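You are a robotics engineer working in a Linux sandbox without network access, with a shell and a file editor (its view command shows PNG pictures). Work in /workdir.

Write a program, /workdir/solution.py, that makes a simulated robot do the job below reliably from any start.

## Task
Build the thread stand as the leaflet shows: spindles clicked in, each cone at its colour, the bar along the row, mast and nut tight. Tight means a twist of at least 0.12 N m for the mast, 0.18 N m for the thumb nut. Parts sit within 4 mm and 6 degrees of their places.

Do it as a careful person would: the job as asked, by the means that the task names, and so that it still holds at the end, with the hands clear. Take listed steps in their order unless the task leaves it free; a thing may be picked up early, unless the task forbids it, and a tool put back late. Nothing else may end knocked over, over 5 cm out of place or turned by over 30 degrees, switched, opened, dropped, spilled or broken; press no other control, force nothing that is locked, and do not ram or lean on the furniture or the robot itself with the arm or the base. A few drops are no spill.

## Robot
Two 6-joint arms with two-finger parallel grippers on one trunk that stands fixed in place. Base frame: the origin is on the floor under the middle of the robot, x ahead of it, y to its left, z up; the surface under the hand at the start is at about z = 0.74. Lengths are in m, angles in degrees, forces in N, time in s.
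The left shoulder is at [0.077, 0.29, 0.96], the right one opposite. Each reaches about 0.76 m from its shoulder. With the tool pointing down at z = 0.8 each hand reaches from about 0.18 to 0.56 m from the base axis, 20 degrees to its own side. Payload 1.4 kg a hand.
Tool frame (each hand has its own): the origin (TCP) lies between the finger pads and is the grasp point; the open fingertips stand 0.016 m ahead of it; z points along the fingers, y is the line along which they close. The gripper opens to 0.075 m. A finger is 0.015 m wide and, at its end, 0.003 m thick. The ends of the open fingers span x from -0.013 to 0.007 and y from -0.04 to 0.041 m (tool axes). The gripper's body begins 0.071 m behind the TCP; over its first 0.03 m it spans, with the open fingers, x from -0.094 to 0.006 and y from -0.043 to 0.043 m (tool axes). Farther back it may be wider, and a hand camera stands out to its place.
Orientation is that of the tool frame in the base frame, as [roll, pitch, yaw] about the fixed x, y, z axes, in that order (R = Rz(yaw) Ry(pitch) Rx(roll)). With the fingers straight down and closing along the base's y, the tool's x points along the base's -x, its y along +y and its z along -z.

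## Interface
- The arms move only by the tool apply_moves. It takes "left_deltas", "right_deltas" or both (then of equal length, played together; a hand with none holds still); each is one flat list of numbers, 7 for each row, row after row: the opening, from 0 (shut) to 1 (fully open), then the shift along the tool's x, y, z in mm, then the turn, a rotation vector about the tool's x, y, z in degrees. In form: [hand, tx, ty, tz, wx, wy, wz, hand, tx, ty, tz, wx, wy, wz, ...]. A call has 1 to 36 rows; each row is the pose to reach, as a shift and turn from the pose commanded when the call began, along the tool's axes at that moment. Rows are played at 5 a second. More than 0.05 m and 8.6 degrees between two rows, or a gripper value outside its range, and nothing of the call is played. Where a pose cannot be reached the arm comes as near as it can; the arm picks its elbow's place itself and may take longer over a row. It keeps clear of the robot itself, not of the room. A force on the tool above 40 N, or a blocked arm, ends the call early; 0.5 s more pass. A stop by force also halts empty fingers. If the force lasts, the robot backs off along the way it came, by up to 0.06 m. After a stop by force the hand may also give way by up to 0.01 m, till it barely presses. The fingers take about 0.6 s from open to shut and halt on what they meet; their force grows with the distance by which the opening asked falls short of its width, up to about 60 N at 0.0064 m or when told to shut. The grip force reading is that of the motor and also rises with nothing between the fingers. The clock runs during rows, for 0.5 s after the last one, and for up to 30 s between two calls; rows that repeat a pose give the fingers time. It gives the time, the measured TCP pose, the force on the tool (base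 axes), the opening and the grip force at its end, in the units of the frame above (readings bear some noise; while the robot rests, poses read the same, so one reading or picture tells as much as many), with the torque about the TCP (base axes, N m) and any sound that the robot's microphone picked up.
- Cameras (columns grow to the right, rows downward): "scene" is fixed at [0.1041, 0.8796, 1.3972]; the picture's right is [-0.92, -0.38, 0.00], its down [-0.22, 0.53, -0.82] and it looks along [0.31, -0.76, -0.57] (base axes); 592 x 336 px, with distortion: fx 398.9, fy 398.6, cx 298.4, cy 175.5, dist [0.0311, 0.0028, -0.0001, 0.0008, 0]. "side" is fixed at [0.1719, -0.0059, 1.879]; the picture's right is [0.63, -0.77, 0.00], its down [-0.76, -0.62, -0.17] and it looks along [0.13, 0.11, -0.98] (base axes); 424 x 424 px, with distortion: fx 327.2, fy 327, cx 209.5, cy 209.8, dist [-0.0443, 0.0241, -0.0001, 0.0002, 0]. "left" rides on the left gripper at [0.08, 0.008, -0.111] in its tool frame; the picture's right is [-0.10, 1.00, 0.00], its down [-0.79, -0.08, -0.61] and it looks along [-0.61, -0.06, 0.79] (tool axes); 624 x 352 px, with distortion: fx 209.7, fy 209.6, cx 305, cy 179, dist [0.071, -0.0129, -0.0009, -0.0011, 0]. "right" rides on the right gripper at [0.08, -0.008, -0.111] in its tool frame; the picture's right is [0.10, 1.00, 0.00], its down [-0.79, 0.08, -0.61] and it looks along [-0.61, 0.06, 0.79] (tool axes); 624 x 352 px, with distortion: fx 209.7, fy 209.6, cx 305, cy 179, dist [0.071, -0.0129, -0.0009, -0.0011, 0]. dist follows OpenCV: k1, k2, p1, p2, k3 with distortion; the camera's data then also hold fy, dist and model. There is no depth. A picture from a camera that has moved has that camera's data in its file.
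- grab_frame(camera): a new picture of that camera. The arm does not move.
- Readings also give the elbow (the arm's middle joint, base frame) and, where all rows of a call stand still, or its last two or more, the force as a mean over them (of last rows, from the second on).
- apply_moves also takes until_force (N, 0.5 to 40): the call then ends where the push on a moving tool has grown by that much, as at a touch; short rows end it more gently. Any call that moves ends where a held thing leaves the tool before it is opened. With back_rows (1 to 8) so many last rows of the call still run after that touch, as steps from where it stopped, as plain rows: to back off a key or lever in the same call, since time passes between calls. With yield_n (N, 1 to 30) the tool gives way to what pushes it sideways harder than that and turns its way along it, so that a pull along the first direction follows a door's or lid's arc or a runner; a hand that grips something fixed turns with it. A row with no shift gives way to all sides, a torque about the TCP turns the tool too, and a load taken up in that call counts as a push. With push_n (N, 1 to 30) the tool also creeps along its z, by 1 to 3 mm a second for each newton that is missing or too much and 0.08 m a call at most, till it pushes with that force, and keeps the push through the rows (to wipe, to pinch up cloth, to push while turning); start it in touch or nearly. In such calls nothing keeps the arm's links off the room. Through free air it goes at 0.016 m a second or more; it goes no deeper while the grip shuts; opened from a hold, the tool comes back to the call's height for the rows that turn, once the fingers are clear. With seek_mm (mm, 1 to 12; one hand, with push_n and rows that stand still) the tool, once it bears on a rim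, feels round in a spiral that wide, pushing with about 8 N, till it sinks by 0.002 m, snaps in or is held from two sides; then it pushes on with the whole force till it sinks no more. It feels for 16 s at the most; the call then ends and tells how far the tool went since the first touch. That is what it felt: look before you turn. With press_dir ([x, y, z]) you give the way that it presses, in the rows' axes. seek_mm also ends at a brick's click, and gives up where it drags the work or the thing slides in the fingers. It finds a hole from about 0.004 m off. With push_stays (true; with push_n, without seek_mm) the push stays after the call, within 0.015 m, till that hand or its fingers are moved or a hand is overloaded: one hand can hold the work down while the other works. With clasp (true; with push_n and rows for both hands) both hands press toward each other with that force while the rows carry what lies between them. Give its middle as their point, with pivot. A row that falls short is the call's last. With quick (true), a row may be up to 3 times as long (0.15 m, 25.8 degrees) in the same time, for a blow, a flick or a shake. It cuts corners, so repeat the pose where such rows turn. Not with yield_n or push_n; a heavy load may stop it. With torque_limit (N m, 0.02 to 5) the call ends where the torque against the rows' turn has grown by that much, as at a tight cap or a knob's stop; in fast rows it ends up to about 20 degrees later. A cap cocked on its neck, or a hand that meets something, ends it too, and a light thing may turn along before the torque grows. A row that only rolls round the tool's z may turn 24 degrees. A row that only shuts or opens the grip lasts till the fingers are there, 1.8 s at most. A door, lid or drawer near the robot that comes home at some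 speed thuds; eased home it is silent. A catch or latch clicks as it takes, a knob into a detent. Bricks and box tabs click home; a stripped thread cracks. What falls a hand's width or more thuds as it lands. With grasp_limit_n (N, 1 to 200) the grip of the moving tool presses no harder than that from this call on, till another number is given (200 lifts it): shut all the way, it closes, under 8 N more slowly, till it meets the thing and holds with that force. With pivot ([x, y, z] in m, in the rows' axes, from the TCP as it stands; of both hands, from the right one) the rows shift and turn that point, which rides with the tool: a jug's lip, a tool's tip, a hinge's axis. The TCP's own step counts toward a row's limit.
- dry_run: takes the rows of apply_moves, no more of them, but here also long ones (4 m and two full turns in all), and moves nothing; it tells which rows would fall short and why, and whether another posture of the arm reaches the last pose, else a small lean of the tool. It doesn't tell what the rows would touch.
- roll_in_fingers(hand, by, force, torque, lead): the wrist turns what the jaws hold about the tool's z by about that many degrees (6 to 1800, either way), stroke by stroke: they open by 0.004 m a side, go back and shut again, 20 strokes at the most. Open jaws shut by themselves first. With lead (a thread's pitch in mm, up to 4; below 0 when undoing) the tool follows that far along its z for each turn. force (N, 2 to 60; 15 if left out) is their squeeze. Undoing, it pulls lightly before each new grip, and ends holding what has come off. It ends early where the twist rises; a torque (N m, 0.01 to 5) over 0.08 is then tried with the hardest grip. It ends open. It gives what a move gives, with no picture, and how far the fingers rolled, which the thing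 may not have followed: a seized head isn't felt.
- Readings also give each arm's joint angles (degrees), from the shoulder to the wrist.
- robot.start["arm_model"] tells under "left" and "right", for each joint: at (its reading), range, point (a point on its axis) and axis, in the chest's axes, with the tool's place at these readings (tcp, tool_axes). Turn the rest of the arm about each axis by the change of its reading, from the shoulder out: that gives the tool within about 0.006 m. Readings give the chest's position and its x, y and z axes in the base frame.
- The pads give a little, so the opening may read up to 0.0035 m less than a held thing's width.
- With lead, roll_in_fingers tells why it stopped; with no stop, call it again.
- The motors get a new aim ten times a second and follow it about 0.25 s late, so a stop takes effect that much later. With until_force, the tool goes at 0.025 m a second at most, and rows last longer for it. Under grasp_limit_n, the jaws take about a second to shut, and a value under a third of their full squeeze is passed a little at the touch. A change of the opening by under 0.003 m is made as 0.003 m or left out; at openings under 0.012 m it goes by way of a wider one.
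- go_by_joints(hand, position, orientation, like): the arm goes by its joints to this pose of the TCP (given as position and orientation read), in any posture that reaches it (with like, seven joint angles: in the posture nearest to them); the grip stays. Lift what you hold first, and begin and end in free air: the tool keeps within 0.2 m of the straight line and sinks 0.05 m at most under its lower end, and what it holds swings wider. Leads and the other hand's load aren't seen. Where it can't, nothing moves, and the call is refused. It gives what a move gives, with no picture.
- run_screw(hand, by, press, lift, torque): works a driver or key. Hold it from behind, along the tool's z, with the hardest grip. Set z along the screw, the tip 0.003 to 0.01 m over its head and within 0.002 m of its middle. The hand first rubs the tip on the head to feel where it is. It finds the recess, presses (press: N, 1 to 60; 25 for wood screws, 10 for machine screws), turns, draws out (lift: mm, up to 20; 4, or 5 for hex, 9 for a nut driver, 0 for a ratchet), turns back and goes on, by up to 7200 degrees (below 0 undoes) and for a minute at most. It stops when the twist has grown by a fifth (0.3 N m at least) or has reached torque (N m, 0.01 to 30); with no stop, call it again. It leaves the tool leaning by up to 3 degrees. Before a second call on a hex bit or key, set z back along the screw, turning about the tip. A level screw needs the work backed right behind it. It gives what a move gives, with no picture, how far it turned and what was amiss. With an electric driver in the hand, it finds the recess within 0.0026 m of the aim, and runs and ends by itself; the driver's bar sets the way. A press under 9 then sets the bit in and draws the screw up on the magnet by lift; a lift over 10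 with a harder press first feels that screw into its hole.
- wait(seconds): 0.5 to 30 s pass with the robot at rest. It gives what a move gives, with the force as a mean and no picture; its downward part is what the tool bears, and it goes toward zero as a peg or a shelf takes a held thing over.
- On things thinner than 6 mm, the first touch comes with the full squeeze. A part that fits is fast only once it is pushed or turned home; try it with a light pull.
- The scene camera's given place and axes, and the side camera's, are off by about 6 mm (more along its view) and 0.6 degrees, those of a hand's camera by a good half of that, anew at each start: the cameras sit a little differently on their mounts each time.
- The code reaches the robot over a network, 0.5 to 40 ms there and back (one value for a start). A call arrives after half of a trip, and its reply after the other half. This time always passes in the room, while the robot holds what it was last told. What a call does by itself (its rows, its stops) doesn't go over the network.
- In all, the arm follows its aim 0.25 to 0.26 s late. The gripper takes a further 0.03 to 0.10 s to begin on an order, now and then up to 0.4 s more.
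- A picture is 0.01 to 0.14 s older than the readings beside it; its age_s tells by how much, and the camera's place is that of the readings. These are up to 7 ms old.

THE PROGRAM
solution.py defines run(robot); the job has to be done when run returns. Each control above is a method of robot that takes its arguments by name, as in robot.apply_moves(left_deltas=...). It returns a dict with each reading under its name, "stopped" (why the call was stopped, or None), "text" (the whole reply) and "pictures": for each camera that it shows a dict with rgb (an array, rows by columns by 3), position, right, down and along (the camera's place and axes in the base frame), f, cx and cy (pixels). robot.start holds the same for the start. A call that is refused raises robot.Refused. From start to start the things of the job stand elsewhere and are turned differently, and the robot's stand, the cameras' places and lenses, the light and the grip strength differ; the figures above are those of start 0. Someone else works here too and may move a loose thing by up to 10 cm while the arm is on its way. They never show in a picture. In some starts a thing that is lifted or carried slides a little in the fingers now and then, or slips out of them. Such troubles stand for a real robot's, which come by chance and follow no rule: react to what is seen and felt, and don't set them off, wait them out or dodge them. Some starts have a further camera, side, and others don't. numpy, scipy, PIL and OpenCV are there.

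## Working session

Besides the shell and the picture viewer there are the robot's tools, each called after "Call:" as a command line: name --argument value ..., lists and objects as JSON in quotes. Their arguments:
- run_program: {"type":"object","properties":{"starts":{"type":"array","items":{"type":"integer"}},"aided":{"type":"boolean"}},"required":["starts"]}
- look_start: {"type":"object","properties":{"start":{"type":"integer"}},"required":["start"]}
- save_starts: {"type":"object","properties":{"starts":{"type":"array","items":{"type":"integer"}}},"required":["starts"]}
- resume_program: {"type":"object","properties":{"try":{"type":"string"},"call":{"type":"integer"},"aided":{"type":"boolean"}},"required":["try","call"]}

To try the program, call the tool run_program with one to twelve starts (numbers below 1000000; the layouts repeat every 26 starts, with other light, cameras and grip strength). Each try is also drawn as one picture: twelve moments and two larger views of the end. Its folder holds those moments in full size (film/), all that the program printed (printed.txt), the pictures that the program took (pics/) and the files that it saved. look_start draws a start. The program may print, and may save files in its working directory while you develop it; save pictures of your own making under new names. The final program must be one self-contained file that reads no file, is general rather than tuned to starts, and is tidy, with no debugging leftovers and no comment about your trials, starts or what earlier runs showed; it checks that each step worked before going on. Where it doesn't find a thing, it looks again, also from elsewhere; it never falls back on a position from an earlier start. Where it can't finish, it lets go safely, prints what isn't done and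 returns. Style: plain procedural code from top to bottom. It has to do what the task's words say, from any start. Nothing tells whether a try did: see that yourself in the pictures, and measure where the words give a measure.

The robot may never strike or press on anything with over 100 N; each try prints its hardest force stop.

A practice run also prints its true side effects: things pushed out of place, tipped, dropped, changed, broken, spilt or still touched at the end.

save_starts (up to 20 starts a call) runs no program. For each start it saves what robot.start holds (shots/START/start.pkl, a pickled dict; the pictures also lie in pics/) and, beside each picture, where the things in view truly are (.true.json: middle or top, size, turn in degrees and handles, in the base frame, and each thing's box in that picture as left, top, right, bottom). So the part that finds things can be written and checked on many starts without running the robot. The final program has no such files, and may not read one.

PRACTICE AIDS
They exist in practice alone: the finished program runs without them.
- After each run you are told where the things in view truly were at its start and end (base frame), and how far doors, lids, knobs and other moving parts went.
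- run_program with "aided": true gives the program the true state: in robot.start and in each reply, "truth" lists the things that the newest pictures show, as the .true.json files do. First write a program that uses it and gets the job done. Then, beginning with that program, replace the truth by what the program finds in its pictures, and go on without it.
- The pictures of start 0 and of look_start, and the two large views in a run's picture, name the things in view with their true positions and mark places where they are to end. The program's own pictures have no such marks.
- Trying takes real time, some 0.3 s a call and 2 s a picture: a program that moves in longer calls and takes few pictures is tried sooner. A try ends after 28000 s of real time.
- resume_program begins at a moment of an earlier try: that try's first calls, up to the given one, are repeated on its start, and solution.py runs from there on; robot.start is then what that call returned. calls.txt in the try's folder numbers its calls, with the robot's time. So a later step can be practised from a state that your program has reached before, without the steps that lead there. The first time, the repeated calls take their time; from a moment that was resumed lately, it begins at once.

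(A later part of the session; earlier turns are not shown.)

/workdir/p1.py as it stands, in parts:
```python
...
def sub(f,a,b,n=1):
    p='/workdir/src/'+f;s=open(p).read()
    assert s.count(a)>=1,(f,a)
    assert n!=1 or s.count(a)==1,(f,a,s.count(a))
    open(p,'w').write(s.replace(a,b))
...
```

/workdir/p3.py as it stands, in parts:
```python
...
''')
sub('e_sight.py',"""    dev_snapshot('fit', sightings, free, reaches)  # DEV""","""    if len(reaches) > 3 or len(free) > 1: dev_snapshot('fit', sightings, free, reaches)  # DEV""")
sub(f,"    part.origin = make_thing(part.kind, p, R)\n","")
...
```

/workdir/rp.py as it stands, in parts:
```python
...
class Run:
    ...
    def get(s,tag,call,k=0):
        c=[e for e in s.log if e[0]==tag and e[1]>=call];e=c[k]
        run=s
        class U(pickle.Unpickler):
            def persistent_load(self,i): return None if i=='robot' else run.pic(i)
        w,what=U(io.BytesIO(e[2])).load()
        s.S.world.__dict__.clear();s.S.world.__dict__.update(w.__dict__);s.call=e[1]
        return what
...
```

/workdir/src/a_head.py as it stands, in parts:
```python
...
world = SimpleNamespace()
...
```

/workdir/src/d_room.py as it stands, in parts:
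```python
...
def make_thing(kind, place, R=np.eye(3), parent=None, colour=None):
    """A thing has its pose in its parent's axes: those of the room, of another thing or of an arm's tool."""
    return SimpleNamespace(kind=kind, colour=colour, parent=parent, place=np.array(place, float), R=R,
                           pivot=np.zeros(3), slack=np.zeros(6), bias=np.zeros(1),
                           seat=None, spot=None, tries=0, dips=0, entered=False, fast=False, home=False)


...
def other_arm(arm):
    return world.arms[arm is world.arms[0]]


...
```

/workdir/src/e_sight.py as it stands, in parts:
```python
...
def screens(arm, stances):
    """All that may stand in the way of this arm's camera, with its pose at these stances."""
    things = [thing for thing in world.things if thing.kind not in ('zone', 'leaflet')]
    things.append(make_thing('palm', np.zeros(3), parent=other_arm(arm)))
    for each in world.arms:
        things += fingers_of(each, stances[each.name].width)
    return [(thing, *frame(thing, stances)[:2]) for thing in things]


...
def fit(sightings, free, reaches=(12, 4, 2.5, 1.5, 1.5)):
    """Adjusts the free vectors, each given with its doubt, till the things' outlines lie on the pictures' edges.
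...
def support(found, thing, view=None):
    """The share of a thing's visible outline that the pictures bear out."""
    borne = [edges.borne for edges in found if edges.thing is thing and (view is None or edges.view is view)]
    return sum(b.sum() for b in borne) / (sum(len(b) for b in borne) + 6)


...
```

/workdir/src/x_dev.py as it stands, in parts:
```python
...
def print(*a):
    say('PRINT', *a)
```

```bash
cd /workdir; sed -n 281,540p src/i_steps.py
```

```text
def line_up(part, seat, yaw, offset, lookers, earlier):
    """Steers the part's foot to just over the rim, so that the shoulder alone can lower it in; returns its target."""
    arm, tolerance = part.parent, (1.5 if part.kind == 'cone' else 0.5) * MM
    for count in range(7):
        target = observe(part, seat, lookers, earlier) + turn(yaw * UP)[:, :2] @ offset
        course, heading = steering(part, target), row_heading(part.kind, world.base, yaw)
        askew = turn_between(frame(part)[1], turn(heading * UP))[:3 if part.kind == 'bar' else 2]
        say('  way', (target - place_of(part)) * 1000, 'miss %.2f' % (course.miss * 1000), 'askew', askew / DEG, 'hold', part.slack[:3] * 1000, part.slack[3:] / DEG)  # DEV
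        if course.gap > 0.015 or course.miss > 5 * MM or (np.linalg.norm(askew) > 1.6 * DEG and count < 3):
            slide(arm, *tool_for(hold_of(part), target + 9 * MM * course.slope, heading), step=4 * MM)
        elif course.miss > tolerance * (1 + 0.25 * count) or not MM < course.gap < 0.01:
            steer(part, target, tolerance / 2)
        else:
            return target
    raise Miss(f'the {part.kind} cannot be lined up')


def dip(part, target, yaw):
    """Lowers the part past the rim by the shoulder alone, then straight down, with a light push where it sticks."""
    arm, course, change = part.parent, steering(part, target), np.zeros(6)
    change[1] = course.turns[0] * (1 + 2.5 * MM / course.gap)
    goal = tool_pose(arm)[0][2] - course.gap - PARTS[part.kind].dip
    glide(arm, arm.q + np.linspace(0, 1, 6)[1:, None] * change, free=False)
    for pushes_left in (2, 1, 0):
        p, R = tool_pose(arm)
        say('    dip', (place_of(part) - target) * 1000, arm.wrench[:3])  # DEV
        slide(arm, p + (goal - p[2]) * UP, R, step=1.5 * MM, free=False)
        if not pushes_left or tool_pose(arm)[0][2] - goal < 1.5 * MM:
            break
        say('    stuck', (place_of(part) - target) * 1000, arm.wrench[:3])  # DEV
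        play(arm, [at_ease(arm, arm.q) + yield_under(arm, arm.q, turn(yaw * UP) @ [-2, 0, -6])] * 4)


def insert(part, seat):
    """Brings the held part to its seat and gets it started there."""
    arm, data, earlier = part.parent, PARTS[part.kind], []
    level(world.base)
    cost, yaw = placing(arm, part.kind, hold_of(part), seat)
    say('ASSEMBLE', part.kind, seat[0], 'yaw %.0f cost %.1f' % (yaw / DEG, cost))  # DEV
    if np.isinf(cost):
        part.tries = TRIES_PER_GRIP
        raise Miss(f'the {part.kind} cannot be brought to its seat in this hold')
    go_to(arm, *tool_for(hold_of(part), on_axis(seat, data.rim + data.approach), yaw))
    lookers = post_watcher(part, seat)
    for _ in SEARCH:
        offset, part.dips = SEARCH[part.dips % len(SEARCH)], part.dips + 1
        dip(part, line_up(part, seat, yaw, offset, lookers, earlier), yaw)
        way = observe(part, seat, lookers, earlier) - place_of(part)
        say('  DIPPED', part.kind, offset * 1000, way * 1000, arm.wrench[:3])  # DEV
        if way[2] > data.proof and np.hypot(*way[:2]) < (8 if part.kind == 'cone' else 3.5) * MM:
            part.entered, part.yaw = True, row_heading(part.kind, world.base, yaw)
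            return
        rise(arm, max(way[2], 0) + 9 * MM)
    raise Miss(f'the {part.kind} does not go in')


def height_of(part):
    return place_of(part)[2] - place_of(world.base)[2]


def lower(part, seat, height):
    """Lowers the part along its seat's axis in short stages, till it is at a height or is held up."""
    arm, now = part.parent, height_of(part)
    for stage in np.linspace(now, height, int(abs(now - height) / 0.025) + 2)[1:]:
        slide(arm, *tool_for(hold_of(part), on_axis(seat, stage), part.yaw), step=3 * MM, free=False)
        say('  lowered to %.1f' % (stage * 1000), (place_of(part) - on_axis(seat, stage)) * 1000, arm.wrench[:3])  # DEV
        if height_of(part) - stage > 5 * MM:
            break


def lowest_release(part, seat):
    """How far down the hand has room to take a part that slides along a spindle."""
    arm, data = part.parent, PARTS[part.kind]
    heights = np.linspace(data.release, data.seat, 8)
    q, ok = solve(arm, *tool_for(hold_of(part), on_axis(seat, 0) + above(heights), part.yaw))
    ok &= clearance(arm, q, data.width + 16 * MM) > 3 * MM
    return heights[max(np.cumprod(ok).sum() - 1, 0)]


def press_in(arm):
    """Pushes a spindle down harder and harder till it clicks, or till the robot stops the push."""
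    q = arm.q
    for force in (14, 21, 27, 32, 37, 42):
        if world.heard:
            break
        try:
            play(arm, [at_ease(arm, q) + yield_under(arm, q, -force * UP)] * 4)
        except Setback:
            break
        say('  press', force, arm.wrench, world.heard)  # DEV
    glide(arm, np.linspace(arm.q, q, 4)[1:], free=False)
    return bool(world.heard)


def withstands_pull(arm):
    """Pulls lightly at the held part and feels whether it stays where it is."""
    q, (p, R) = arm.q, tool_pose(arm)
    slide(arm, p + 10 * MM * UP, R, step=2 * MM, free=False)
    firm = tool_pose(arm)[0][2] - p[2] < 5 * MM
    say('  pull', (tool_pose(arm)[0] - p) * 1000, arm.wrench[:3])  # DEV
    if firm:
        glide(arm, np.linspace(arm.q, q, 4)[1:], free=False)
    return firm


def swing(arm, hold, foot, last, **how):
    """Takes the hand round a part's axis to another heading."""
    first = last + (yaw_of(tool_pose(arm)[1] @ hold[1]) - last + np.pi) % (2 * np.pi) - np.pi
    follow(arm, *tool_for(hold, foot, np.linspace(first, last, int(abs(last - first) / (6 * DEG)) + 2)[1:]), **how)


def start_thread(part, seat):
    """Turns the held part clockwise under a light push, as far as the hand has room."""
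    arm, hold, foot = part.parent, hold_of(part), on_axis(seat, height_of(part))
    yaws = part.yaw - np.arange(12) * 10 * DEG
    costs = column_costs(arm, hold, foot, yaws, above([0, 0.025]), PARTS[part.kind].opening)
    part.yaw = yaws[np.cumprod(np.isfinite(costs[1:])).sum()]
    swing(arm, hold, foot, part.yaw, force=-3 * UP, free=False)
    play(arm, [at_ease(arm, arm.q)])
    say('  first stroke %.0f' % ((yaws[0] - part.yaw) / DEG), (place_of(part) - foot) * 1000, arm.wrench)  # DEV


def fasten(part, seat):
    """Takes an entered part as far as it goes in this grip; returns whether it may be let go."""
    arm, data = part.parent, PARTS[part.kind]
    park(other_arm(arm))
    if part.kind in THREADED:
        start_thread(part, seat)
        return withstands_pull(arm)
    if part.kind == 'spindle':
        lower(part, seat, data.seat + 1.5 * MM)
        return press_in(arm) or withstands_pull(arm)
    release = lowest_release(part, seat)
    lower(part, seat, release - 1.5 * MM)
    return height_of(part) < max(release + 5 * MM, data.rim - 0.03)


def withdraw(part, seat):
    """Leaves the part on its seat and lifts the hand clear."""
    arm, data = part.parent, PARTS[part.kind]
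    clear = data.rim + data.approach - height_of(part)
    height = (data.seat + height_of(part)) / 2 if part.kind in THREADED else data.seat
    let_go(part, on_base(seat, height), frame(world.base)[1], world.base)
    part.fast = part.kind not in THREADED
    rise(arm, clear)


def find_on_seat(part, views):
    """Locates a part on the axis of its seat, also where it has stuck higher up; returns whether it is seen there."""
    arm, data, things = views[-1].arm, PARTS[part.kind], carriers_of(part) + [part]
    part.place[2], part.slack[:] = data.seat, 0
    borne = measure(arm, views, things, 12)
    if not borne > 0.4:
        part.slack[:] = 0
        try_poses(part, views, 2, np.arange(0, data.rim - data.seat, 6 * MM))
        borne = measure(arm, views, things, 4)
    level(world.base)
    say('  SEATED', part.kind, part.slack[:3] * 1000, part.slack[3:] / DEG, 'borne %.2f' % borne, [t.slack[5] / DEG for t in things if t.kind == 'bar'])  # DEV
    return borne > 0.4


def check_seated(arm, part):
    """Looks how a part sits on its seat, if need be from elsewhere; a part that isn't there counts as lost."""
    pose = None
    for looker in (None, arm, other_arm(arm)):
        views = look_closely(looker, on_base(part.seat, PARTS[part.kind].seat), 2) if looker else [look(arm)]
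        if views and find_on_seat(part, views):
            pose = part.slack.copy()
            if np.hypot(*pose[:2]) < 3 * MM and abs(pose[2]) < 4 * MM and np.abs(pose[3:]).max() < 5 * DEG:
                part.home, part.slack[:] = part.fast, 0
                return
    if pose is None:
        forget(part)
    else:
        part.slack[:] = pose


def confirm(arm, part):
    check_seated(arm, part)
    if not part.home:
        raise Setback(f'the {part.kind} does not sit on its seat')


def assemble(part, seat):
    """Brings the held part to its seat and leaves it there."""
    arm = part.parent
    if not part.entered:
        insert(part, seat)
    if not fasten(part, seat):
        part.entered = False
        rise(arm, PARTS[part.kind].rim + 0.02 - height_of(part))
        raise Miss(f'the {part.kind} has not taken hold')
    withdraw(part, seat)
    if part.fast:
        confirm(arm, part)


def seat_again(part):
    """Takes hold of a part that is on its seat but not home, and takes it the rest of the way."""
    costs = picking_costs(part)
    if np.isinf(costs.min()):
        raise Setback(f'there is no room to take the {part.kind} again')
    part.yaw, part.entered = take_hold(part, grips(part.kind)[costs.argmin()]), True
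    assemble(part, part.seat)


def plan_strokes(part):
    """The grip, and the first and last heading, of the longest easy strokes round a threaded part."""
    options = []
    for grip in grips(part.kind):
        yaws = bearing(grip.arm, place_of(part)) + TURNS
        costs = column_costs(grip.arm, planned_hold(part.kind, grip.pitch), on_base(MIDDLE, PARTS[part.kind].seat), yaws,
                             above([0.001, 0.02, 0.045]), grip.opening, [part])
        options += [(costs[first - span:first + 1].max() + grip.cost / 2 - 0.3 * span, grip, yaws[first], yaws[first - span])
                    for span in range(4, 15) for first in range(span, len(yaws))]
    cost, *plan = min(options, key=lambda option: option[0])
    if np.isinf(cost):
        raise Setback(f'there is no room to turn the {part.kind}')
    return plan


def stroke(arm, part, hold, last):
    """Grips a threaded part and turns it to a heading; returns the twist with which it then resists."""
    grasp(arm, part.kind)
    try:
        swing(arm, hold, upright_foot(part), last, free=False)
    except Setback as setback:
        if 'left the tool' not in str(setback):
            raise
    twist = arm.wrench[5]
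    say('  stroke', arm.wrench, arm.width, 'z %.1f' % (part.slack[2] * 1000), world.heard)  # DEV
    set_fingers(arm, PARTS[part.kind].width + 16 * MM)
    return twist


def tighten(part):
    """Screws a part down stroke by stroke, till it has resisted twice, or once beyond doubt."""
    level(world.base)
    grip, first, last = plan_strokes(part)
    arm, hold = grip.arm, planned_hold(part.kind, grip.pitch)
    say('TIGHTEN', part.kind, arm.name, 'pitch %.0f from %.0f to %.0f' % (grip.pitch / DEG, first / DEG, last / DEG))  # DEV
    views, resisted = reach_for(part, grip, first, 0.04), 0
    for _ in range(int(10 * 2 * np.pi / (first - last))):
        excess = stroke(arm, part, hold, last) - TIGHT[part.kind]
        resisted += int(excess > 0.04) + int(excess > 0.15)
        if resisted >= 2:
            part.fast = True
            rise(arm, 0.035)
            return confirm(arm, part)
        swing(arm, hold, upright_foot(part), first)
        sight(arm, part, views)
        settle_at(arm, *tool_for(hold, upright_foot(part), first), tolerance=1.8 * MM)
    raise Setback(f'the {part.kind} does not get tight')
```

```bash
cd /workdir; ls runs | tail -14; cat lg.sh rp.py u1.py u4.py u9.py; for r in 046_start3 046_start8 046_start12; do echo == $r; grep -n "PRINT" runs/$r/log.txt | head -12; done
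```

```text
044_start2
045_start14
046_start1
046_start11
046_start12
046_start13
046_start14
046_start15
046_start19
046_start2
046_start21
046_start23
046_start3
046_start8
#!/bin/bash
# lg.sh run from to [keep]
if [ -z "$4" ]; then grep -v "score\|in rack\|calibrated\|borne" runs/$1/log.txt; else cat runs/$1/log.txt; fi | awk -v a=$2 -v b=$3 '$1>=a && $1<=b' | sed 's/  */ /g; s/\[ /[/g' | cut -c1-170
"replay of snapshots"
import sys,pickle,io,glob,os,numpy as np,cv2
from off import *
def many(p):
    out=[];f=open(p,'rb')
    while True:
        try:out.append(pickle.load(f))
        except EOFError:return out
class Run:
    def __init__(s,name,S=None):
        s.dir='/workdir/runs/'+name;s.S=S or load('abcdefghijx');s.S.DEV.on=False
        s.log=many(s.dir+'/log.pkl')
        if isinstance(s.log[0],list):s.log=s.log[0]
        s.files=sorted((f for f in glob.glob(s.dir+'/pics/*.png') if not os.path.basename(f).startswith('000')),key=lambda f:int(os.path.basename(f).split('_')[0]))
        s.cache={}
        s.start=None
    def pic(s,i):
        if i not in s.cache:s.cache[i]=cv2.imread(s.files[i])[...,::-1].copy()
        return s.cache[i]
    def get(s,tag,call,k=0):
        c=[e for e in s.log if e[0]==tag and e[1]>=call];e=c[k]
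        run=s
        class U(pickle.Unpickler):
            def persistent_load(self,i): return None if i=='robot' else run.pic(i)
        w,what=U(io.BytesIO(e[2])).load()
        s.S.world.__dict__.clear();s.S.world.__dict__.update(w.__dict__);s.call=e[1]
        return what
    def calls(s,tag,a=0,b=1e9): return [e[1] for e in s.log if e[0]==tag and a<=e[1]<=b]
def around(S,view,found,point,half=(60,60),s=4,text=''):
    eye,axes,_=S.frame(view.arm.camera,view.stances);u=S.project(view.arm,(point-eye)@axes)
    H,W=view.rgb.shape[:2];x,y=W-1-u[0],H-1-u[1]
    x=int(np.clip(x-half[0],0,W-2*half[0]));y=int(np.clip(y-half[1],0,H-2*half[1]))
    return overlay(S,view,found,s,(x,y,2*half[0],2*half[1]),text)
def show(ims,cols): cv2.imwrite('/workdir/v/a.png',mont(ims,cols))
from rp import *
R=Run(sys.argv[1]);S=R.S;ims=[]
for c in eval(sys.argv[2]):
    sg,free,reaches=R.get('fit',c);found=S.fit(sg,free,reaches)
    part=sg[-1][1][-1];p=S.place_of(part)+[0,0,float(sys.argv[3]) if len(sys.argv)>3 else 0.02]
    for v,_ in sg[-2:]:
        ims.append(around(S,v,[],p,(40,45),4,'%d %s'%(R.call,v.arm.name)))
        ims.append(around(S,v,found,p,(40,45),4,''))
    print(R.call,part.kind,part.slack[:3]*1e3,part.slack[3:]/S.DEG)
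show(ims,4)
from rp import *
R=Run(sys.argv[1]);S=R.S;ims=[]
sc=float(sys.argv[3]) if len(sys.argv)>3 else 1
for c in eval(sys.argv[2]):
    sg,free,reaches=R.get('fit',c);found=S.fit(sg,free,reaches)
    ims.append(overlay(S,sg[-1][0],found,sc,None,'%d'%R.call))
    print(R.call,[(t.kind,t.slack[:3]*1e3,t.slack[3:]/S.DEG) for t in sg[-1][1]])
show(ims,2)
from rp import *
# both full pictures of a fit, with overlays
R=Run(sys.argv[1]);S=R.S;ims=[]
sc=float(sys.argv[3]) if len(sys.argv)>3 else 1
for c in eval(sys.argv[2]):
    sg,free,reaches=R.get('fit',c);found=S.fit(sg,free,reaches)
    for v,_ in sg[-2:]:ims.append(overlay(S,v,found,sc,None,'%d'%R.call))
    print(R.call,[(t.kind,t.slack[:3]*1e3,t.slack[3:]/S.DEG) for t in sg[-1][1]])
show(ims,2)
== 046_start3
626:1029 2115.2 PRINT setback: the cone is not where it was
640:1067 2210.0 PRINT setback: the cone is not where it was
654:1104 2300.8 PRINT setback: the cone is not where it was
668:1142 2391.7 PRINT setback: the cone is not where it was
682:1185 2495.6 PRINT setback: the cone is not where it was
696:1225 2588.7 PRINT setback: the cone is not where it was
== 046_start8
513: 796 1714.3 PRINT setback: the left arm finds no free way
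615: 946 2100.7 PRINT setback: the cone is not where it was
627: 986 2199.6 PRINT setback: the cone is not where it was
641:1029 2299.7 PRINT setback: the cone is not where it was
653:1064 2383.9 PRINT setback: the cone is not where it was
667:1099 2471.0 PRINT setback: the cone is not where it was
679:1134 2557.3 PRINT setback: the cone is not where it was
== 046_start12
258: 410  914.3 PRINT setback: the dish is not where it was
282: 453 1020.4 PRINT setback: the dish is not where it was
306: 500 1133.2 PRINT setback: the dish is not where it was
330: 550 1257.2 PRINT setback: the dish is not where it was
354: 594 1365.8 PRINT setback: the dish is not where it was
378: 637 1472.6 PRINT setback: the dish is not where it was
```

```bash
cd /workdir; export OMP_NUM_THREADS=1 OPENBLAS_NUM_THREADS=1; ./lg.sh 046_start3 1020 1070 1 | head -40; ./lg.sh 046_start12 400 455 1 | head -50; python3 u4.py 046_start3 "[1028,1066]" 1
```

```text
1022 2101.8 borne base 0.91 dish 0.45 adapter 0.00 spindle 0.00 cone 0.92
1022 2101.8 SEATED cone [-0.04 -0.09 -0.19] [0.07 -0.86 -0.27] borne 0.92 []
1022 2101.8 plan cone [215.02 387.68 740. ] 0.14 cost 1.9
1022 2101.8 TAKE cone purple left pitch 20 lean 0 draw 0 yaw -21
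1024 2107.8 borne cone 0.60
1024 2107.8 at hover [3.31 -1.53 0.28]
1026 2110.6 borne cone 0.47
1026 2110.6 at 30 [2.1 2.11 0.76]
1029 2115.2 borne cone 0.31
1029 2115.2 PRINT setback: the cone is not where it was
1060 2188.3 rack None [486.24 -81.32 740. ] score 0.81 borne 0.97
1060 2188.3 bar None [235.67 30.23 754. ] score 0.81 borne 0.95
1060 2188.3 cone purple [214.28 386.83 740. ] score 0.76 borne 0.60
1060 2188.3 nut None [589.03 -263.91 740. ] score 0.75 borne 0.90
1060 2188.3 mast in rack []
1060 2188.3 spindle in rack []
1060 2188.3 plan cone [214.28 386.83 740. ] 0.14 cost 2.5
1060 2188.3 TAKE cone purple left pitch 25 lean 0 draw 0 yaw -21
1062 2202.5 borne cone 0.59
1062 2202.5 at hover [1.27 -2.58 -0.4 ]
1064 2205.3 borne cone 0.44
1064 2205.3 at 30 [0. 0.28 0.77]
1067 2210.0 borne cone 0.31
1067 2210.0 PRINT setback: the cone is not where it was
 400 885.6 lowered to 54.6 [0.43 -0.21 1.07] [-0.5 -0.5 -0.7]
 401 888.6 lowered to 32.0 [0.99 0.47 1.9 ] [-0.4 -0.1 0. ]
 404 895.4 borne base 0.89 spindle 0.66 dish 0.65
 404 895.4 SEATED dish [-0.02 0.11 0.92] [0.12 0.05 0.02] borne 0.65 []
 404 895.4 plan dish [188.21 -278.24 740. ] -0.056 cost 5.1
 404 895.4 TAKE dish None right pitch -25 lean 0 draw 0 yaw -10
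 406 907.3 borne dish 0.81
 406 907.3 at hover [-0.12 0.21 0.72]
 408 911.1 borne dish 0.72
 408 911.1 at 30 [-1.12 -0.93 1.51]
 410 914.3 borne dish 0.14
 410 914.3 PRINT setback: the dish is not where it was
 447 996.1 rack None [495.53 -200.6 740. ] score 0.82 borne 0.99
 447 996.1 bar None [208.62 -20.83 754. ] score 0.80 borne 0.93
 447 996.1 cone yellow [426.83 231.41 740. ] score 0.84 borne 0.91
 447 996.1 cone orange [244.36 237.37 740. ] score 0.80 borne 0.93
 447 996.1 cone teal [478.45 351.3 740. ] score 0.69 borne 0.55
 447 996.1 cone purple [333.52 331.41 740. ] score 0.87 borne 0.72
 447 996.1 dish None [258.99 -447.37 740. ] score 0.96 borne 0.95
 447 996.1 dish None [366.77 -461.74 740. ] score 0.96 borne 0.96
 447 996.1 dish None [188.14 -277.31 740. ] score 0.79 borne 0.82
 447 996.1 adapter None [451.65 153.04 740. ] score 0.93 borne 0.80
 447 996.1 adapter None [538.68 134.17 740. ] score 0.92 borne 0.76
 447 996.1 adapter None [463.43 94.63 740. ] score 0.92 borne 0.73
 447 996.1 adapter None [452.41 -7.02 740. ] score 0.90 borne 0.75
 447 996.1 nut None [590.01 -257.82 740. ] score 0.79 borne 0.88
 447 996.1 mast in rack []
 447 996.1 spindle in rack []
 447 996.1 plan dish [188.14 -277.31 740. ] -0.056 cost 5.1
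 447 996.1 TAKE dish None right pitch -25 lean 0 draw 0 yaw -10
 449 1013.4 borne dish 0.81
 449 1013.4 at hover [-1.84 0.83 1. ]
 451 1017.2 borne dish 0.66
 451 1017.2 at 30 [-2.59 -1.22 0.85]
 453 1020.4 borne dish 0.27
 453 1020.4 PRINT setback: the dish is not where it was
1029 [('cone', array([-1.71,  1.28,  1.35]), array([ 0.17, -0.11,  0.15]))]
1067 [('cone', array([-1.53,  2.72,  1.13]), array([ 0.37,  0.01, -0.1 ]))]
```

View /workdir/v/a.png

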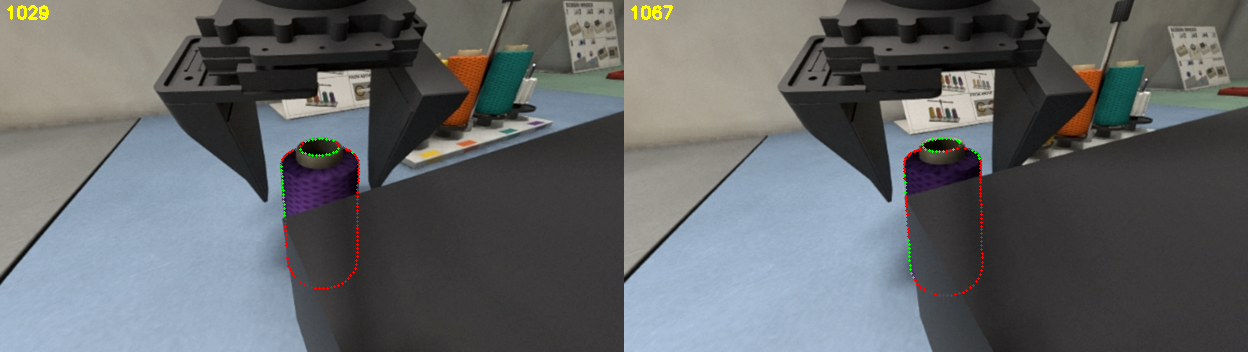

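```bash
cd /workdir; export OMP_NUM_THREADS=1 OPENBLAS_NUM_THREADS=1; cp -r src old/src_046; cat p1.py | head -30; python3 - <<'E'
from p1 import *
sub('e_sight',"""    things.append(make_thing('palm', np.zeros(3), parent=other_arm(arm)))""","""    things += [world.trunk, make_thing('palm', np.zeros(3), parent=other_arm(arm))]""")
E
python3 u4.py 046_start3 "[1028,1066]" 0.8; cp v/a.png v/b1.png; python3 u4.py 046_start12 "[410,453]" 0.8; python3 -c "
import cv2,numpy as np
cv2.imwrite('v/a.png',np.vstack([cv2.imread('v/b1.png'),cv2.imread('v/a.png')]))"
```

```text
import re
def sub(f,a,b,n=1):
    p='/workdir/src/'+f;s=open(p).read()
    assert s.count(a)>=1,(f,a)
    assert n!=1 or s.count(a)==1,(f,a,s.count(a))
    open(p,'w').write(s.replace(a,b))
def func(f,name,new):
    p='/workdir/src/'+f;s=open(p).read()
    m=re.search(r'^def %s\(.*?(?=\n\n\n|\n*\Z)'%name,s,re.S|re.M);assert m,(f,name)
    if new is None: s=s[:m.start()].rstrip('\n')+s[m.end():]
    else: s=s[:m.start()]+new.strip('\n')+s[m.end():]
    open(p,'w').write(s)
1029 [('cone', array([-1.71,  1.28,  1.35]), array([ 0.17, -0.11,  0.15]))]
1067 [('cone', array([-1.53,  2.72,  1.13]), array([ 0.37,  0.01, -0.1 ]))]
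410 [('dish', array([ 1.06,  0.56, -1.73]), array([ 0.  , -0.01,  0.24]))]
453 [('dish', array([ 1.59,  0.33, -1.96]), array([ 0.  , -0.  , -0.08]))]Traceback (most recent call last):
  File "<stdin>", line 2, in <module>
  File "/workdir/p1.py", line 3, in sub
    p='/workdir/src/'+f;s=open(p).read()
                          ~~~~^^^
FileNotFoundError: [Errno 2] No such file or directory: '/workdir/src/e_sight'
```

View /workdir/v/a.png

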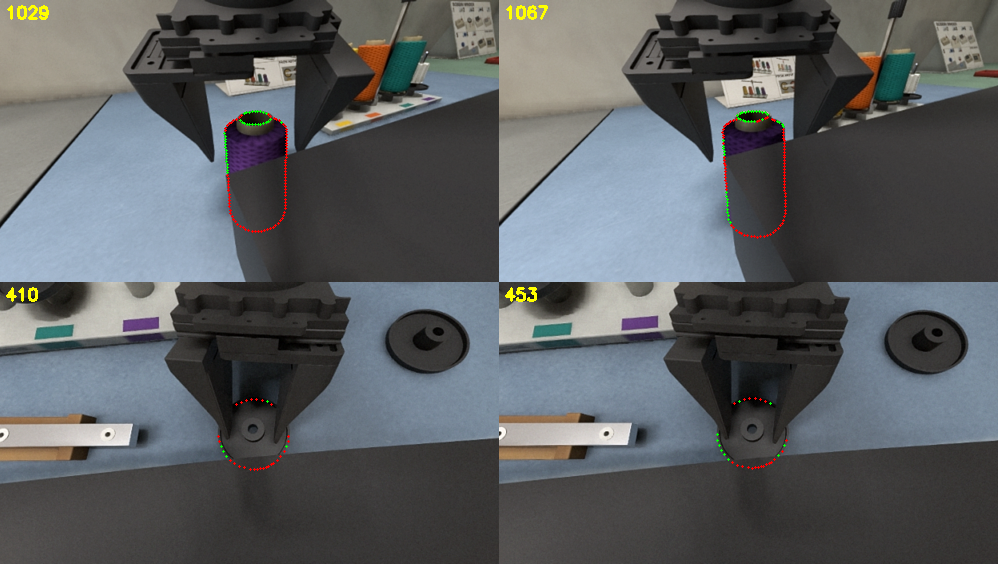

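```bash
cd /workdir; export OMP_NUM_THREADS=1 OPENBLAS_NUM_THREADS=1; python3 - <<'E'
from p1 import *
sub('e_sight.py',"""    things.append(make_thing('palm', np.zeros(3), parent=other_arm(arm)))""","""    things += [world.trunk, make_thing('palm', np.zeros(3), parent=other_arm(arm))]""")
E
cat > u14.py <<'E'
from rp import *
R=Run(sys.argv[1]);S=R.S
for c in eval(sys.argv[2]):
    sg,free,reaches=R.get('fit',c);found=S.fit(sg,free,reaches)
    t=sg[-1][1][-1]
    print(R.call,t.kind,t.slack[:3]*1e3,[(len(e.pixels),e.plain,round(S.support(found,t,e.view),2)) for e in found if e.thing is t])
E
python3 u14.py 046_start3 "[1024,1026,1028,1066,1103,1141]"; python3 u14.py 046_start8 "[946,986,1029]";python3 u14.py 046_start12 "[406,408,410,453,500,550]"
python3 u4.py 046_start3 "[1028,1066]" 0.8; cp v/a.png v/b1.png; python3 u4.py 046_start12 "[410,453]" 0.8; python3 -c "
import cv2,numpy as np
cv2.imwrite('v/a.png',np.vstack([cv2.imread('v/b1.png'),cv2.imread('v/a.png')]))"
```

```text
1024 cone [-2.26  1.44  1.1 ] [(87, np.True_, np.float64(0.67))]
1026 cone [-1.99  1.24  1.58] [(87, np.True_, np.float64(0.66)), (84, np.True_, np.float64(0.58))]
1029 cone [-1.71  1.28  1.35] [(87, np.True_, np.float64(0.66)), (84, np.True_, np.float64(0.6)), (78, np.True_, np.float64(0.46))]
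1067 cone [-1.52  2.72  1.13] [(83, np.True_, np.float64(0.65)), (79, np.True_, np.float64(0.58)), (77, np.True_, np.float64(0.46))]
1104 cone [-1.15  2.8   1.56] [(85, np.True_, np.float64(0.67)), (82, np.True_, np.float64(0.57)), (84, np.True_, np.float64(0.46))]
1142 cone [-0.83  2.31  1.29] [(85, np.True_, np.float64(0.66)), (82, np.True_, np.float64(0.56)), (81, np.True_, np.float64(0.42))]
946 cone [-0.85 -0.71 -0.73] [(82, np.True_, np.float64(0.58)), (89, np.True_, np.float64(0.4))]
986 cone [-0.27  1.02 -1.01] [(82, np.True_, np.float64(0.58)), (89, np.True_, np.float64(0.41))]
1029 cone [-0.68  0.76 -0.77] [(82, np.True_, np.float64(0.56)), (92, np.True_, np.float64(0.39)), (72, np.True_, np.float64(0.37))]
406 dish [ 0.15 -0.34 -1.08] [(41, np.True_, np.float64(0.81))]
408 dish [ 1.31  0.97 -2.18] [(41, np.True_, np.float64(0.77)), (35, np.True_, np.float64(0.72))]
410 dish [ 1.06  0.56 -1.73] [(41, np.True_, np.float64(0.77)), (34, np.True_, np.float64(0.66)), (32, np.True_, np.float64(0.14))]
453 dish [ 1.59  0.33 -1.96] [(41, np.True_, np.float64(0.74)), (34, np.True_, np.float64(0.6)), (31, np.True_, np.float64(0.27))]
500 dish [ 1.34  0.54 -2.08] [(41, np.True_, np.float64(0.76)), (34, np.True_, np.float64(0.71)), (31, np.True_, np.float64(0.16))]
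550 dish [ 1.06 -0.22 -1.58] [(41, np.True_, np.float64(0.75)), (35, np.True_, np.float64(0.67)), (32, np.True_, np.float64(0.16))]
1029 [('cone', array([-1.71,  1.28,  1.35]), array([ 0.17, -0.12,  0.16]))]
1067 [('cone', array([-1.52,  2.72,  1.13]), array([ 0.37,  0.01, -0.09]))]
410 [('dish', array([ 1.06,  0.56, -1.73]), array([ 0.  , -0.01,  0.24]))]
453 [('dish', array([ 1.59,  0.33, -1.96]), array([ 0.  , -0.  , -0.08]))]
```

View /workdir/v/a.png

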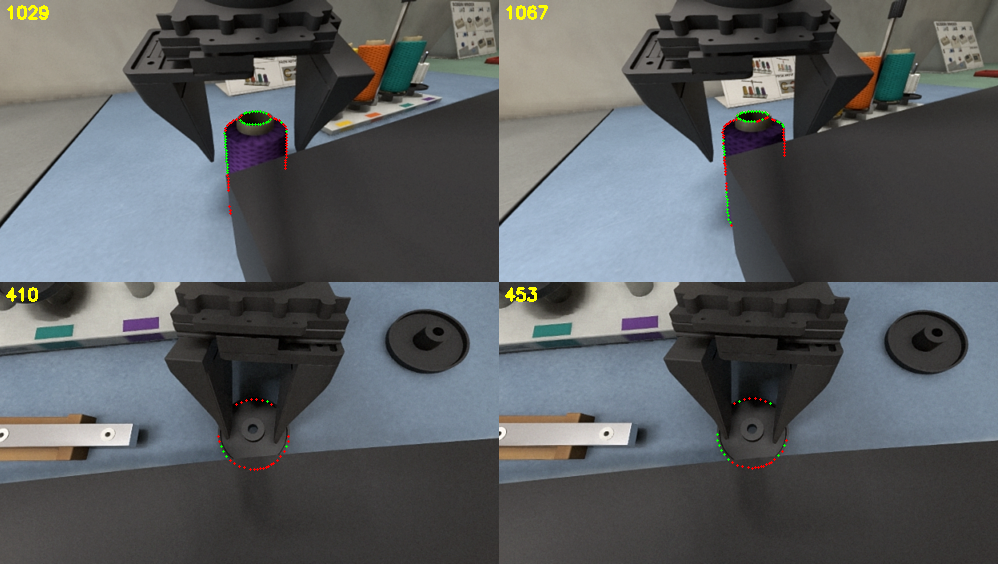

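```bash
cd /workdir; for r in 1 2 11 13 14 15 19 21 23 3 8 12; do echo == $r; grep -h "PRINT\|!!\|JUMPS" runs/046_start$r/log.txt | grep -v "not where it was" | grep -v "snap\|click" | cut -c1-220 | head -14; done
```

```text
== 1
 308  733.4   POSE JUMPS 2 [ 0.   -0.    0.   -0.   -0.03 -0.  ] [ 0.   -0.   -0.01 -0.   -0.02 -0.  ] [ 2.65  1.54  1.84 -0.2   3.39  3.88  2.25  1.01  0.48]
 742 1648.2 !! stopped in row 12 (left hand): the held thing left the tool; the commanded pose is now the measured one
 743 1648.9 PRINT setback: stopped in row 12 (left hand): the held thing left the tool; the commanded pose is now the measured one
1006 2213.2 PRINT setback: the nut is not seen in the fingers
1034 2286.5 !! heard: thud | stopped in row 27 (right hand): the held thing left the tool; the commanded pose is now the measured one
1035 2287.2 PRINT setback: stopped in row 27 (right hand): the held thing left the tool; the commanded pose is now the measured one
1135 2536.5 PRINT setback: no nut is in sight
== 2
 697 1510.9   POSE JUMPS 4 [ 0.    0.    0.   -0.    0.01  0.  ] [ 0.   -0.    0.   -0.    0.32  0.  ] [ 0.61 -4.36 -0.54 -1.55 -1.48 -1.45 11.85 10.62]
 803 1636.0 PRINT setback: the adapter cannot be lined up
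 813 1661.9   POSE JUMPS 4 [ 0.    0.   -0.   -0.    0.02  0.  ] [ 0.    0.   -0.   -0.    0.15  0.  ] [ 0.13 -4.59  0.15 -0.27 -1.55 -0.8   1.46 -1.31]
 819 1668.7   POSE JUMPS 4 [-0.    0.    0.   -0.    0.05  0.  ] [-0.    0.   -0.   -0.    0.21  0.  ] [-0.59 -5.61 -2.95  0.87 -2.57 -2.46  1.94  0.61]
 833 1688.7 !! stopped in row 3 (left hand): the held thing left the tool; the commanded pose is now the measured one
 834 1689.4 PRINT setback: stopped in row 3 (left hand): the held thing left the tool; the commanded pose is now the measured one
 877 1808.5   POSE JUMPS 2 [0. 0. 0. 0. 0. 0.] [-0.    0.    0.03  0.   -0.02  0.  ] [-3.56 -5.56 -5.06 -7.09 -4.07 -4.58 -2.48 -5.74 -6.63 -6.51 -8.2  -6.34 -4.97]
 886 1838.0   POSE JUMPS 2 [0. 0. 0. 0. 0. 0.] [0.   0.   0.01 0.   0.01 0.  ] [ -4.53  -6.53   0.18  -1.32  -0.25  -0.85  -9.02  -9.17 -10.25  -9.38  -8.04  -5.52  -6.23]
 971 2020.8 PRINT setback: no adapter is in sight
1003 2095.1 PRINT setback: no adapter is in sight
1029 2160.7 PRINT setback: no adapter is in sight
1053 2219.5 PRINT setback: no adapter is in sight
1081 2291.4 PRINT setback: no adapter is in sight
1109 2362.6 PRINT setback: no adapter is in sight
== 11
1186 2525.0 PRINT the thread stand is built
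== 13
 862 1899.1 !! stops so far: 1, the hardest at 40 N | stopped in row 12 (left hand): the force on the tool passed its limit at 40 N (the readings are from after the stop); the commanded pose is now the measured one
 863 1899.9 PRINT setback: stopped in row 12 (left hand): the force on the tool passed its limit at 40 N (the readings are from after the stop); the commanded pose is now the measured one
1276 2670.6 !! stops so far: 1, the hardest at 40 N | stopped in row 20 (right hand): the held thing left the tool; the commanded pose is now the measured one
1284 2685.8 !! stops so far: 1, the hardest at 40 N | stopped in row 15 (right hand): the held thing left the tool; the commanded pose is now the measured one
1291 2698.5 !! stops so far: 1, the hardest at 40 N | stopped in row 15 (right hand): the held thing left the tool; the commanded pose is now the measured one
1321 2764.1 !! stops so far: 1, the hardest at 40 N | stopped in row 16 (right hand): the held thing left the tool; the commanded pose is now the measured one
1330 2780.4 !! stops so far: 1, the hardest at 40 N | stopped in row 16 (right hand): the held thing left the tool; the commanded pose is now the measured one
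1337 2793.6 !! stops so far: 1, the hardest at 40 N | stopped in row 16 (right hand): the held thing left the tool; the commanded pose is now the measured one
1344 2807.0 !! stops so far: 1, the hardest at 40 N | stopped in row 17 (right hand): the held thing left the tool; the commanded pose is now the measured one
1357 2835.2 !! stops so far: 1, the hardest at 40 N | stopped in row 16 (right hand): the held thing left the tool; the commanded pose is now the measured one
1364 2848.6 !! stops so far: 1, the hardest at 40 N | stopped in row 17 (right hand): the held thing left the tool; the commanded pose is now the measured one
1369 2856.9 PRINT setback: the nut does not get tight
1427 2999.2 !! stops so far: 1, the hardest at 40 N | stopped in row 17 (right hand): the held thing left the tool; the commanded pose is now the measured one
1440 3027.4 !! stops so far: 1, the hardest at 40 N | stopped in row 17 (right hand): the held thing left the tool; the commanded pose is now the measured one
== 14
 813 1700.4 PRINT setback: no adapter is in sight
1290 2782.8 !! stops so far: 1 | stopped in row 17 (right hand): the held thing left the tool; the commanded pose is now the measured one
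1302 2808.8 PRINT the thread stand is built
== 15
 266  615.2 PRINT setback: the spindle cannot be lined up
 362  799.9   POSE JUMPS 2 [ 0.    0.    0.    0.    0.02 -0.  ] [-0.    0.   -0.    0.   -0.02  0.  ] [8.57 7.58 9.04 2.8  3.55 1.5  3.15 3.22 2.53]
 483 1025.1 !! heard: thud | stopped in row 18 (left hand): the held thing left the tool; the commanded pose is now the measured one
 484 1025.8 PRINT setback: stopped in row 18 (left hand): the held thing left the tool; the commanded pose is now the measured one
 955 2035.2 !! stopped in row 11 (left hand): the held thing left the tool; the commanded pose is now the measured one
 956 2035.9 PRINT setback: stopped in row 11 (left hand): the held thing left the tool; the commanded pose is now the measured one
1136 2453.7 !! stopped in row 6 (right hand): the held thing left the tool; the commanded pose is now the measured one
1137 2454.4 PRINT setback: stopped in row 6 (right hand): the held thing left the tool; the commanded pose is now the measured one
1325 2765.5 PRINT setback: the nut cannot be lined up
1703 3434.1 PRINT the thread stand is built
== 19
 356  812.8 !! heard: thud | stopped in row 20 (left hand): the held thing left the tool; the commanded pose is now the measured one
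 357  813.6 PRINT setback: stopped in row 20 (left hand): the held thing left the tool; the commanded pose is now the measured one
 395  895.5 PRINT setback: no spindle is in sight
 419  958.6 PRINT setback: no spindle is in sight
 447 1026.7 PRINT setback: no spindle is in sight
 473 1091.9 PRINT setback: no spindle is in sight
 508 1181.6 PRINT setback: no spindle is in sight
== 21
 950 1892.7 !! heard: thud | stopped in row 10 (left hand): the held thing left the tool; the commanded pose is now the measured one
 951 1893.4 PRINT setback: stopped in row 10 (left hand): the held thing left the tool; the commanded pose is now the measured one
 952 1894.8 !! heard: thud
1099 2224.5 PRINT setback: no cone is in sight
1129 2297.6 PRINT setback: no cone is in sight
1160 2379.8 PRINT setback: no cone is in sight
1189 2456.3 PRINT setback: no cone is in sight
1221 2534.8 PRINT setback: no cone is in sight
1252 2611.4 PRINT setback: no cone is in sight
== 23
 987 2143.8   POSE JUMPS 4 [ 0.    0.   -0.    0.   -0.01  0.  ] [ 0.    0.   -0.   -0.    0.42  0.  ] [-0.06 -0.12  0.04 -1.27 -3.13 -0.17  0.11  1.01]
1013 2182.1 PRINT setback: the nut cannot be lined up
1188 2587.8 PRINT the thread stand is built
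== 3
== 8
 796 1714.3 PRINT setback: the left arm finds no free way
== 12
```

```bash
cd /workdir; ./lg.sh 046_start19 345 357; echo; ./lg.sh 046_start21 940 951;  echo; ./lg.sh 046_start15 470 484; echo;  ./lg.sh 046_start15 945 957; echo; ./lg.sh 046_start15 1125 1138; echo; ./lg.sh 046_start1 730 744; echo; ./lg.sh 046_start1 985 1007
```

```text
 346 792.7 at hover [0.16 -3.91 2.61]
 348 795.8 at 30 [1.71 1.5 3.35]
 352 802.2 at 0 [-0.82 0.99 -0.24] [0.84 -1.64 -4.7 ]
 355 807.5 held 0.007 [-0.51 0.03 -0.27] [-0.11 -0.22 0. ]
 355 807.5 ASSEMBLE spindle -0.14 yaw 17 cost 0.2
 356 812.8 !! heard: thud | stopped in row 20 (left hand): the held thing left the tool; the commanded pose is now the measured one
 357 813.6 PRINT setback: stopped in row 20 (left hand): the held thing left the tool; the commanded pose is now the measured one

 940 1863.7 plan cone [266.02 340.16 740. ] -0.056 cost 1.7
 940 1863.7 TAKE cone orange left pitch 5 lean 0 draw 0 yaw 31
 942 1877.3 at hover [-2.08 -0.55 1.69]
 944 1880.1 at 30 [-0.49 1.34 0.44]
 946 1883.1 at 0 [0.99 0.08 -0.34] [1.05 1.45 -0.02]
 949 1889.1 held 0.053 [-0.27 0.03 0.4 ] [0.31 -0.16 -0.01]
 949 1889.1 ASSEMBLE cone -0.056 yaw 35 cost 0.8
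 950 1892.7 !! heard: thud | stopped in row 10 (left hand): the held thing left the tool; the commanded pose is now the measured one
 951 1893.4 PRINT setback: stopped in row 10 (left hand): the held thing left the tool; the commanded pose is now the measured one

 474 1008.6 at hover [1.74 -2.19 -3.14]
 476 1012.0 at 30 [-0.92 -0.92 -1.58]
 481 1019.8 at 0 [-1.06 0.24 0.1 ] [-0.33 0.74 1.01]
 483 1025.1 !! heard: thud | stopped in row 18 (left hand): the held thing left the tool; the commanded pose is now the measured one
 484 1025.8 PRINT setback: stopped in row 18 (left hand): the held thing left the tool; the commanded pose is now the measured one

 947 2021.0 at hover [3.27 -1.79 -1.61]
 949 2023.8 at 30 [1.17 -0.08 2.29]
 953 2030.1 at 0 [-0.24 -0.65 -0.03] [-1.4 3.36 0.43]
 955 2035.2 !! stopped in row 11 (left hand): the held thing left the tool; the commanded pose is now the measured one
 956 2035.9 PRINT setback: stopped in row 11 (left hand): the held thing left the tool; the commanded pose is now the measured one

1127 2437.7 at hover [1.24 -0.87 3.65]
1129 2440.9 at 30 [-1.92 -1.75 0.87]
1132 2445.5 at 0 [0.18 -0.06 -0.74] [0.48 -0.76 -0.1 ]
1135 2451.1 held 0.0174 [0.21 -0.04 0.05] [-0.01 -0.13 0.11]
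1135 2451.1 ASSEMBLE bar 0.0 yaw 90 cost 2.1
1136 2453.7 !! stopped in row 6 (right hand): the held thing left the tool; the commanded pose is now the measured one
1137 2454.4 PRINT setback: stopped in row 6 (right hand): the held thing left the tool; the commanded pose is now the measured one

 730 1610.0 lowered to 64.6 [-0.48 -0.5 0.6 ] [0.9 -0.3 -0.6]
 731 1612.8 lowered to 46.5 [-0.52 -0.32 0.56] [-0.5 0.4 0. ]
 734 1619.1 plan cone [311.32 264.46 740. ] -0.056 cost 1.4
 734 1619.1 TAKE cone orange left pitch 40 lean 0 draw 0 yaw -58
 736 1636.9 at hover [0.62 -0.04 0.97]
 738 1639.7 at 30 [-1.65 0.64 0.55]
 740 1642.8 at 0 [-1.12 -0.12 0.05] [0.18 -0.64 -0.55]
 742 1648.2 !! stopped in row 12 (left hand): the held thing left the tool; the commanded pose is now the measured one
 743 1648.9 PRINT setback: stopped in row 12 (left hand): the held thing left the tool; the commanded pose is now the measured one

 996 2202.8 steered 11 [0.15 0.87] gap 5.8 [-0.01 0.46 0.07 0.03 0.09 -0.02]
 998 2202.8 way [-0.48 -2.12 -4.79] miss 2.44 askew [-1.01 -0.04] hold [2.4 -0.04 -0.23] [0.08 -2.33 0. ]
1004 2213.2 steered 6 [0.14 0.06] gap 4.4 [-0.01 0.36 0.16 0.03 0.09 -0.21]
1006 2213.2 PRINT setback: the nut is not seen in the fingers
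```

```bash
cd /workdir; export OMP_NUM_THREADS=1 OPENBLAS_NUM_THREADS=1; ./lg.sh 046_start1 950 1007 1 | grep -v steered | tail -32; python3 u1.py 046_start1 "[975,998,1006]" 0.005
```

```text
 952 2137.4 borne nut 0.35
 952 2137.4 borne nut 0.35
 952 2137.4 held 0.0238 [-0.02 0.03 0.35] [0.01 -0.42 -0. ]
 952 2137.4 ASSEMBLE nut 0.0 yaw 81 cost 1.0
 954 2151.5 watcher [-233.25 62.5 64.7 ] merit 5.8 87
 956 2151.5 borne base 0.50/0.00 mast 0.61/0.36 bar 0.53/0.42 nut 0.42/0.32
 956 2151.5 borne base 0.50/0.00 mast 0.61/0.36 bar 0.53/0.42 nut 0.42/0.32
 956 2151.5 way [-3.55 -4.96 -24.6 ] miss 8.70 askew [-0.49 0.76] hold [1.51 -0.01 -0.14] [0.03 -0.48 -0. ]
 959 2155.2 borne base 0.67/0.00 mast 0.38/0.43 bar 0.36/0.37 nut 0.45/0.27
 959 2155.2 way [2.73 1.41 -6.05] miss 2.63 askew [0.02 -0.25] hold [1.56 -0.02 -0. ] [0.04 -0.68 -0. ]
 969 2167.9 borne base 0.50/0.00 mast 0.50/0.36 bar 0.29/0.44 nut 0.48/0.21
 969 2167.9 way [1.22 -0.13 -5.73] miss 0.94 askew [-0.49 0.29] hold [1.94 -0.03 -0.07] [0.05 -0.9 -0. ]
 973 2171.4 borne base 0.50/0.00 mast 0.50/0.36 bar 0.32/0.43 nut 0.47/0.27
 973 2171.4 way [0.46 0.42 -5.95] miss 0.19 askew [-0.34 0.38] hold [1.83 -0.04 -0.01] [0.06 -0.84 -0. ]
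 974 2174.1 dip [-0.14 -0.19 -1.1 ] [-1. -0.4 -0.6]
 975 2176.1 stuck [0.05 0.62 -3.51] [1.2 1. 0.2]
 976 2177.4 dip [0.51 -1.05 -5.23] [0.6 1.1 4.3]
 977 2178.9 stuck [0.15 0.1 -3.52] [0.5 -0.2 -1.5]
 978 2180.3 dip [0.33 -0.86 -5.13] [1.4 1.6 4.5]
 981 2181.8 borne base 0.54/0.00 mast 0.29/0.25 bar 0.40/0.45 nut 0.52/0.20
 981 2181.8 DIPPED nut [-0.3 0. ] [-0.51 -0.22 1.27] [0.7 0.3 -0.2]
 984 2183.9 borne base 0.54/0.00 mast 0.45/0.36 bar 0.37/0.44 nut 0.46/0.18
 984 2183.9 way [-0.72 -2.24 -2.14] miss 2.46 askew [-0.51 -0.58] hold [1.49 0. 0.01] [0.07 -1.45 0. ]
 998 2202.8 borne base 0.54/0.00 mast 0.45/0.29 bar 0.33/0.41 nut 0.35/0.17
 998 2202.8 borne base 0.54/0.00 mast 0.47/0.14 bar 0.34/0.38 nut 0.39/0.19
 998 2202.8 way [-0.48 -2.12 -4.79] miss 2.44 askew [-1.01 -0.04] hold [2.4 -0.04 -0.23] [0.08 -2.33 0. ]
1006 2213.2 borne base 0.54/0.00 mast 0.57/0.29 bar 0.33/0.40 nut 0.31/0.21
1006 2213.2 borne base 0.54/0.00 mast 0.50/0.36 bar 0.33/0.39 nut 0.28/0.26
1006 2213.2 PRINT setback: the nut is not seen in the fingers
981 nut [1.46 0.01 0.07] [ 0.08 -1.34  0.  ]
998 nut [ 2.37 -0.04 -0.13] [ 0.05 -1.32 -0.  ]
1006 nut [ 2.94 -0.04 -0.13] [ 0.04 -1.63 -0.  ]
```

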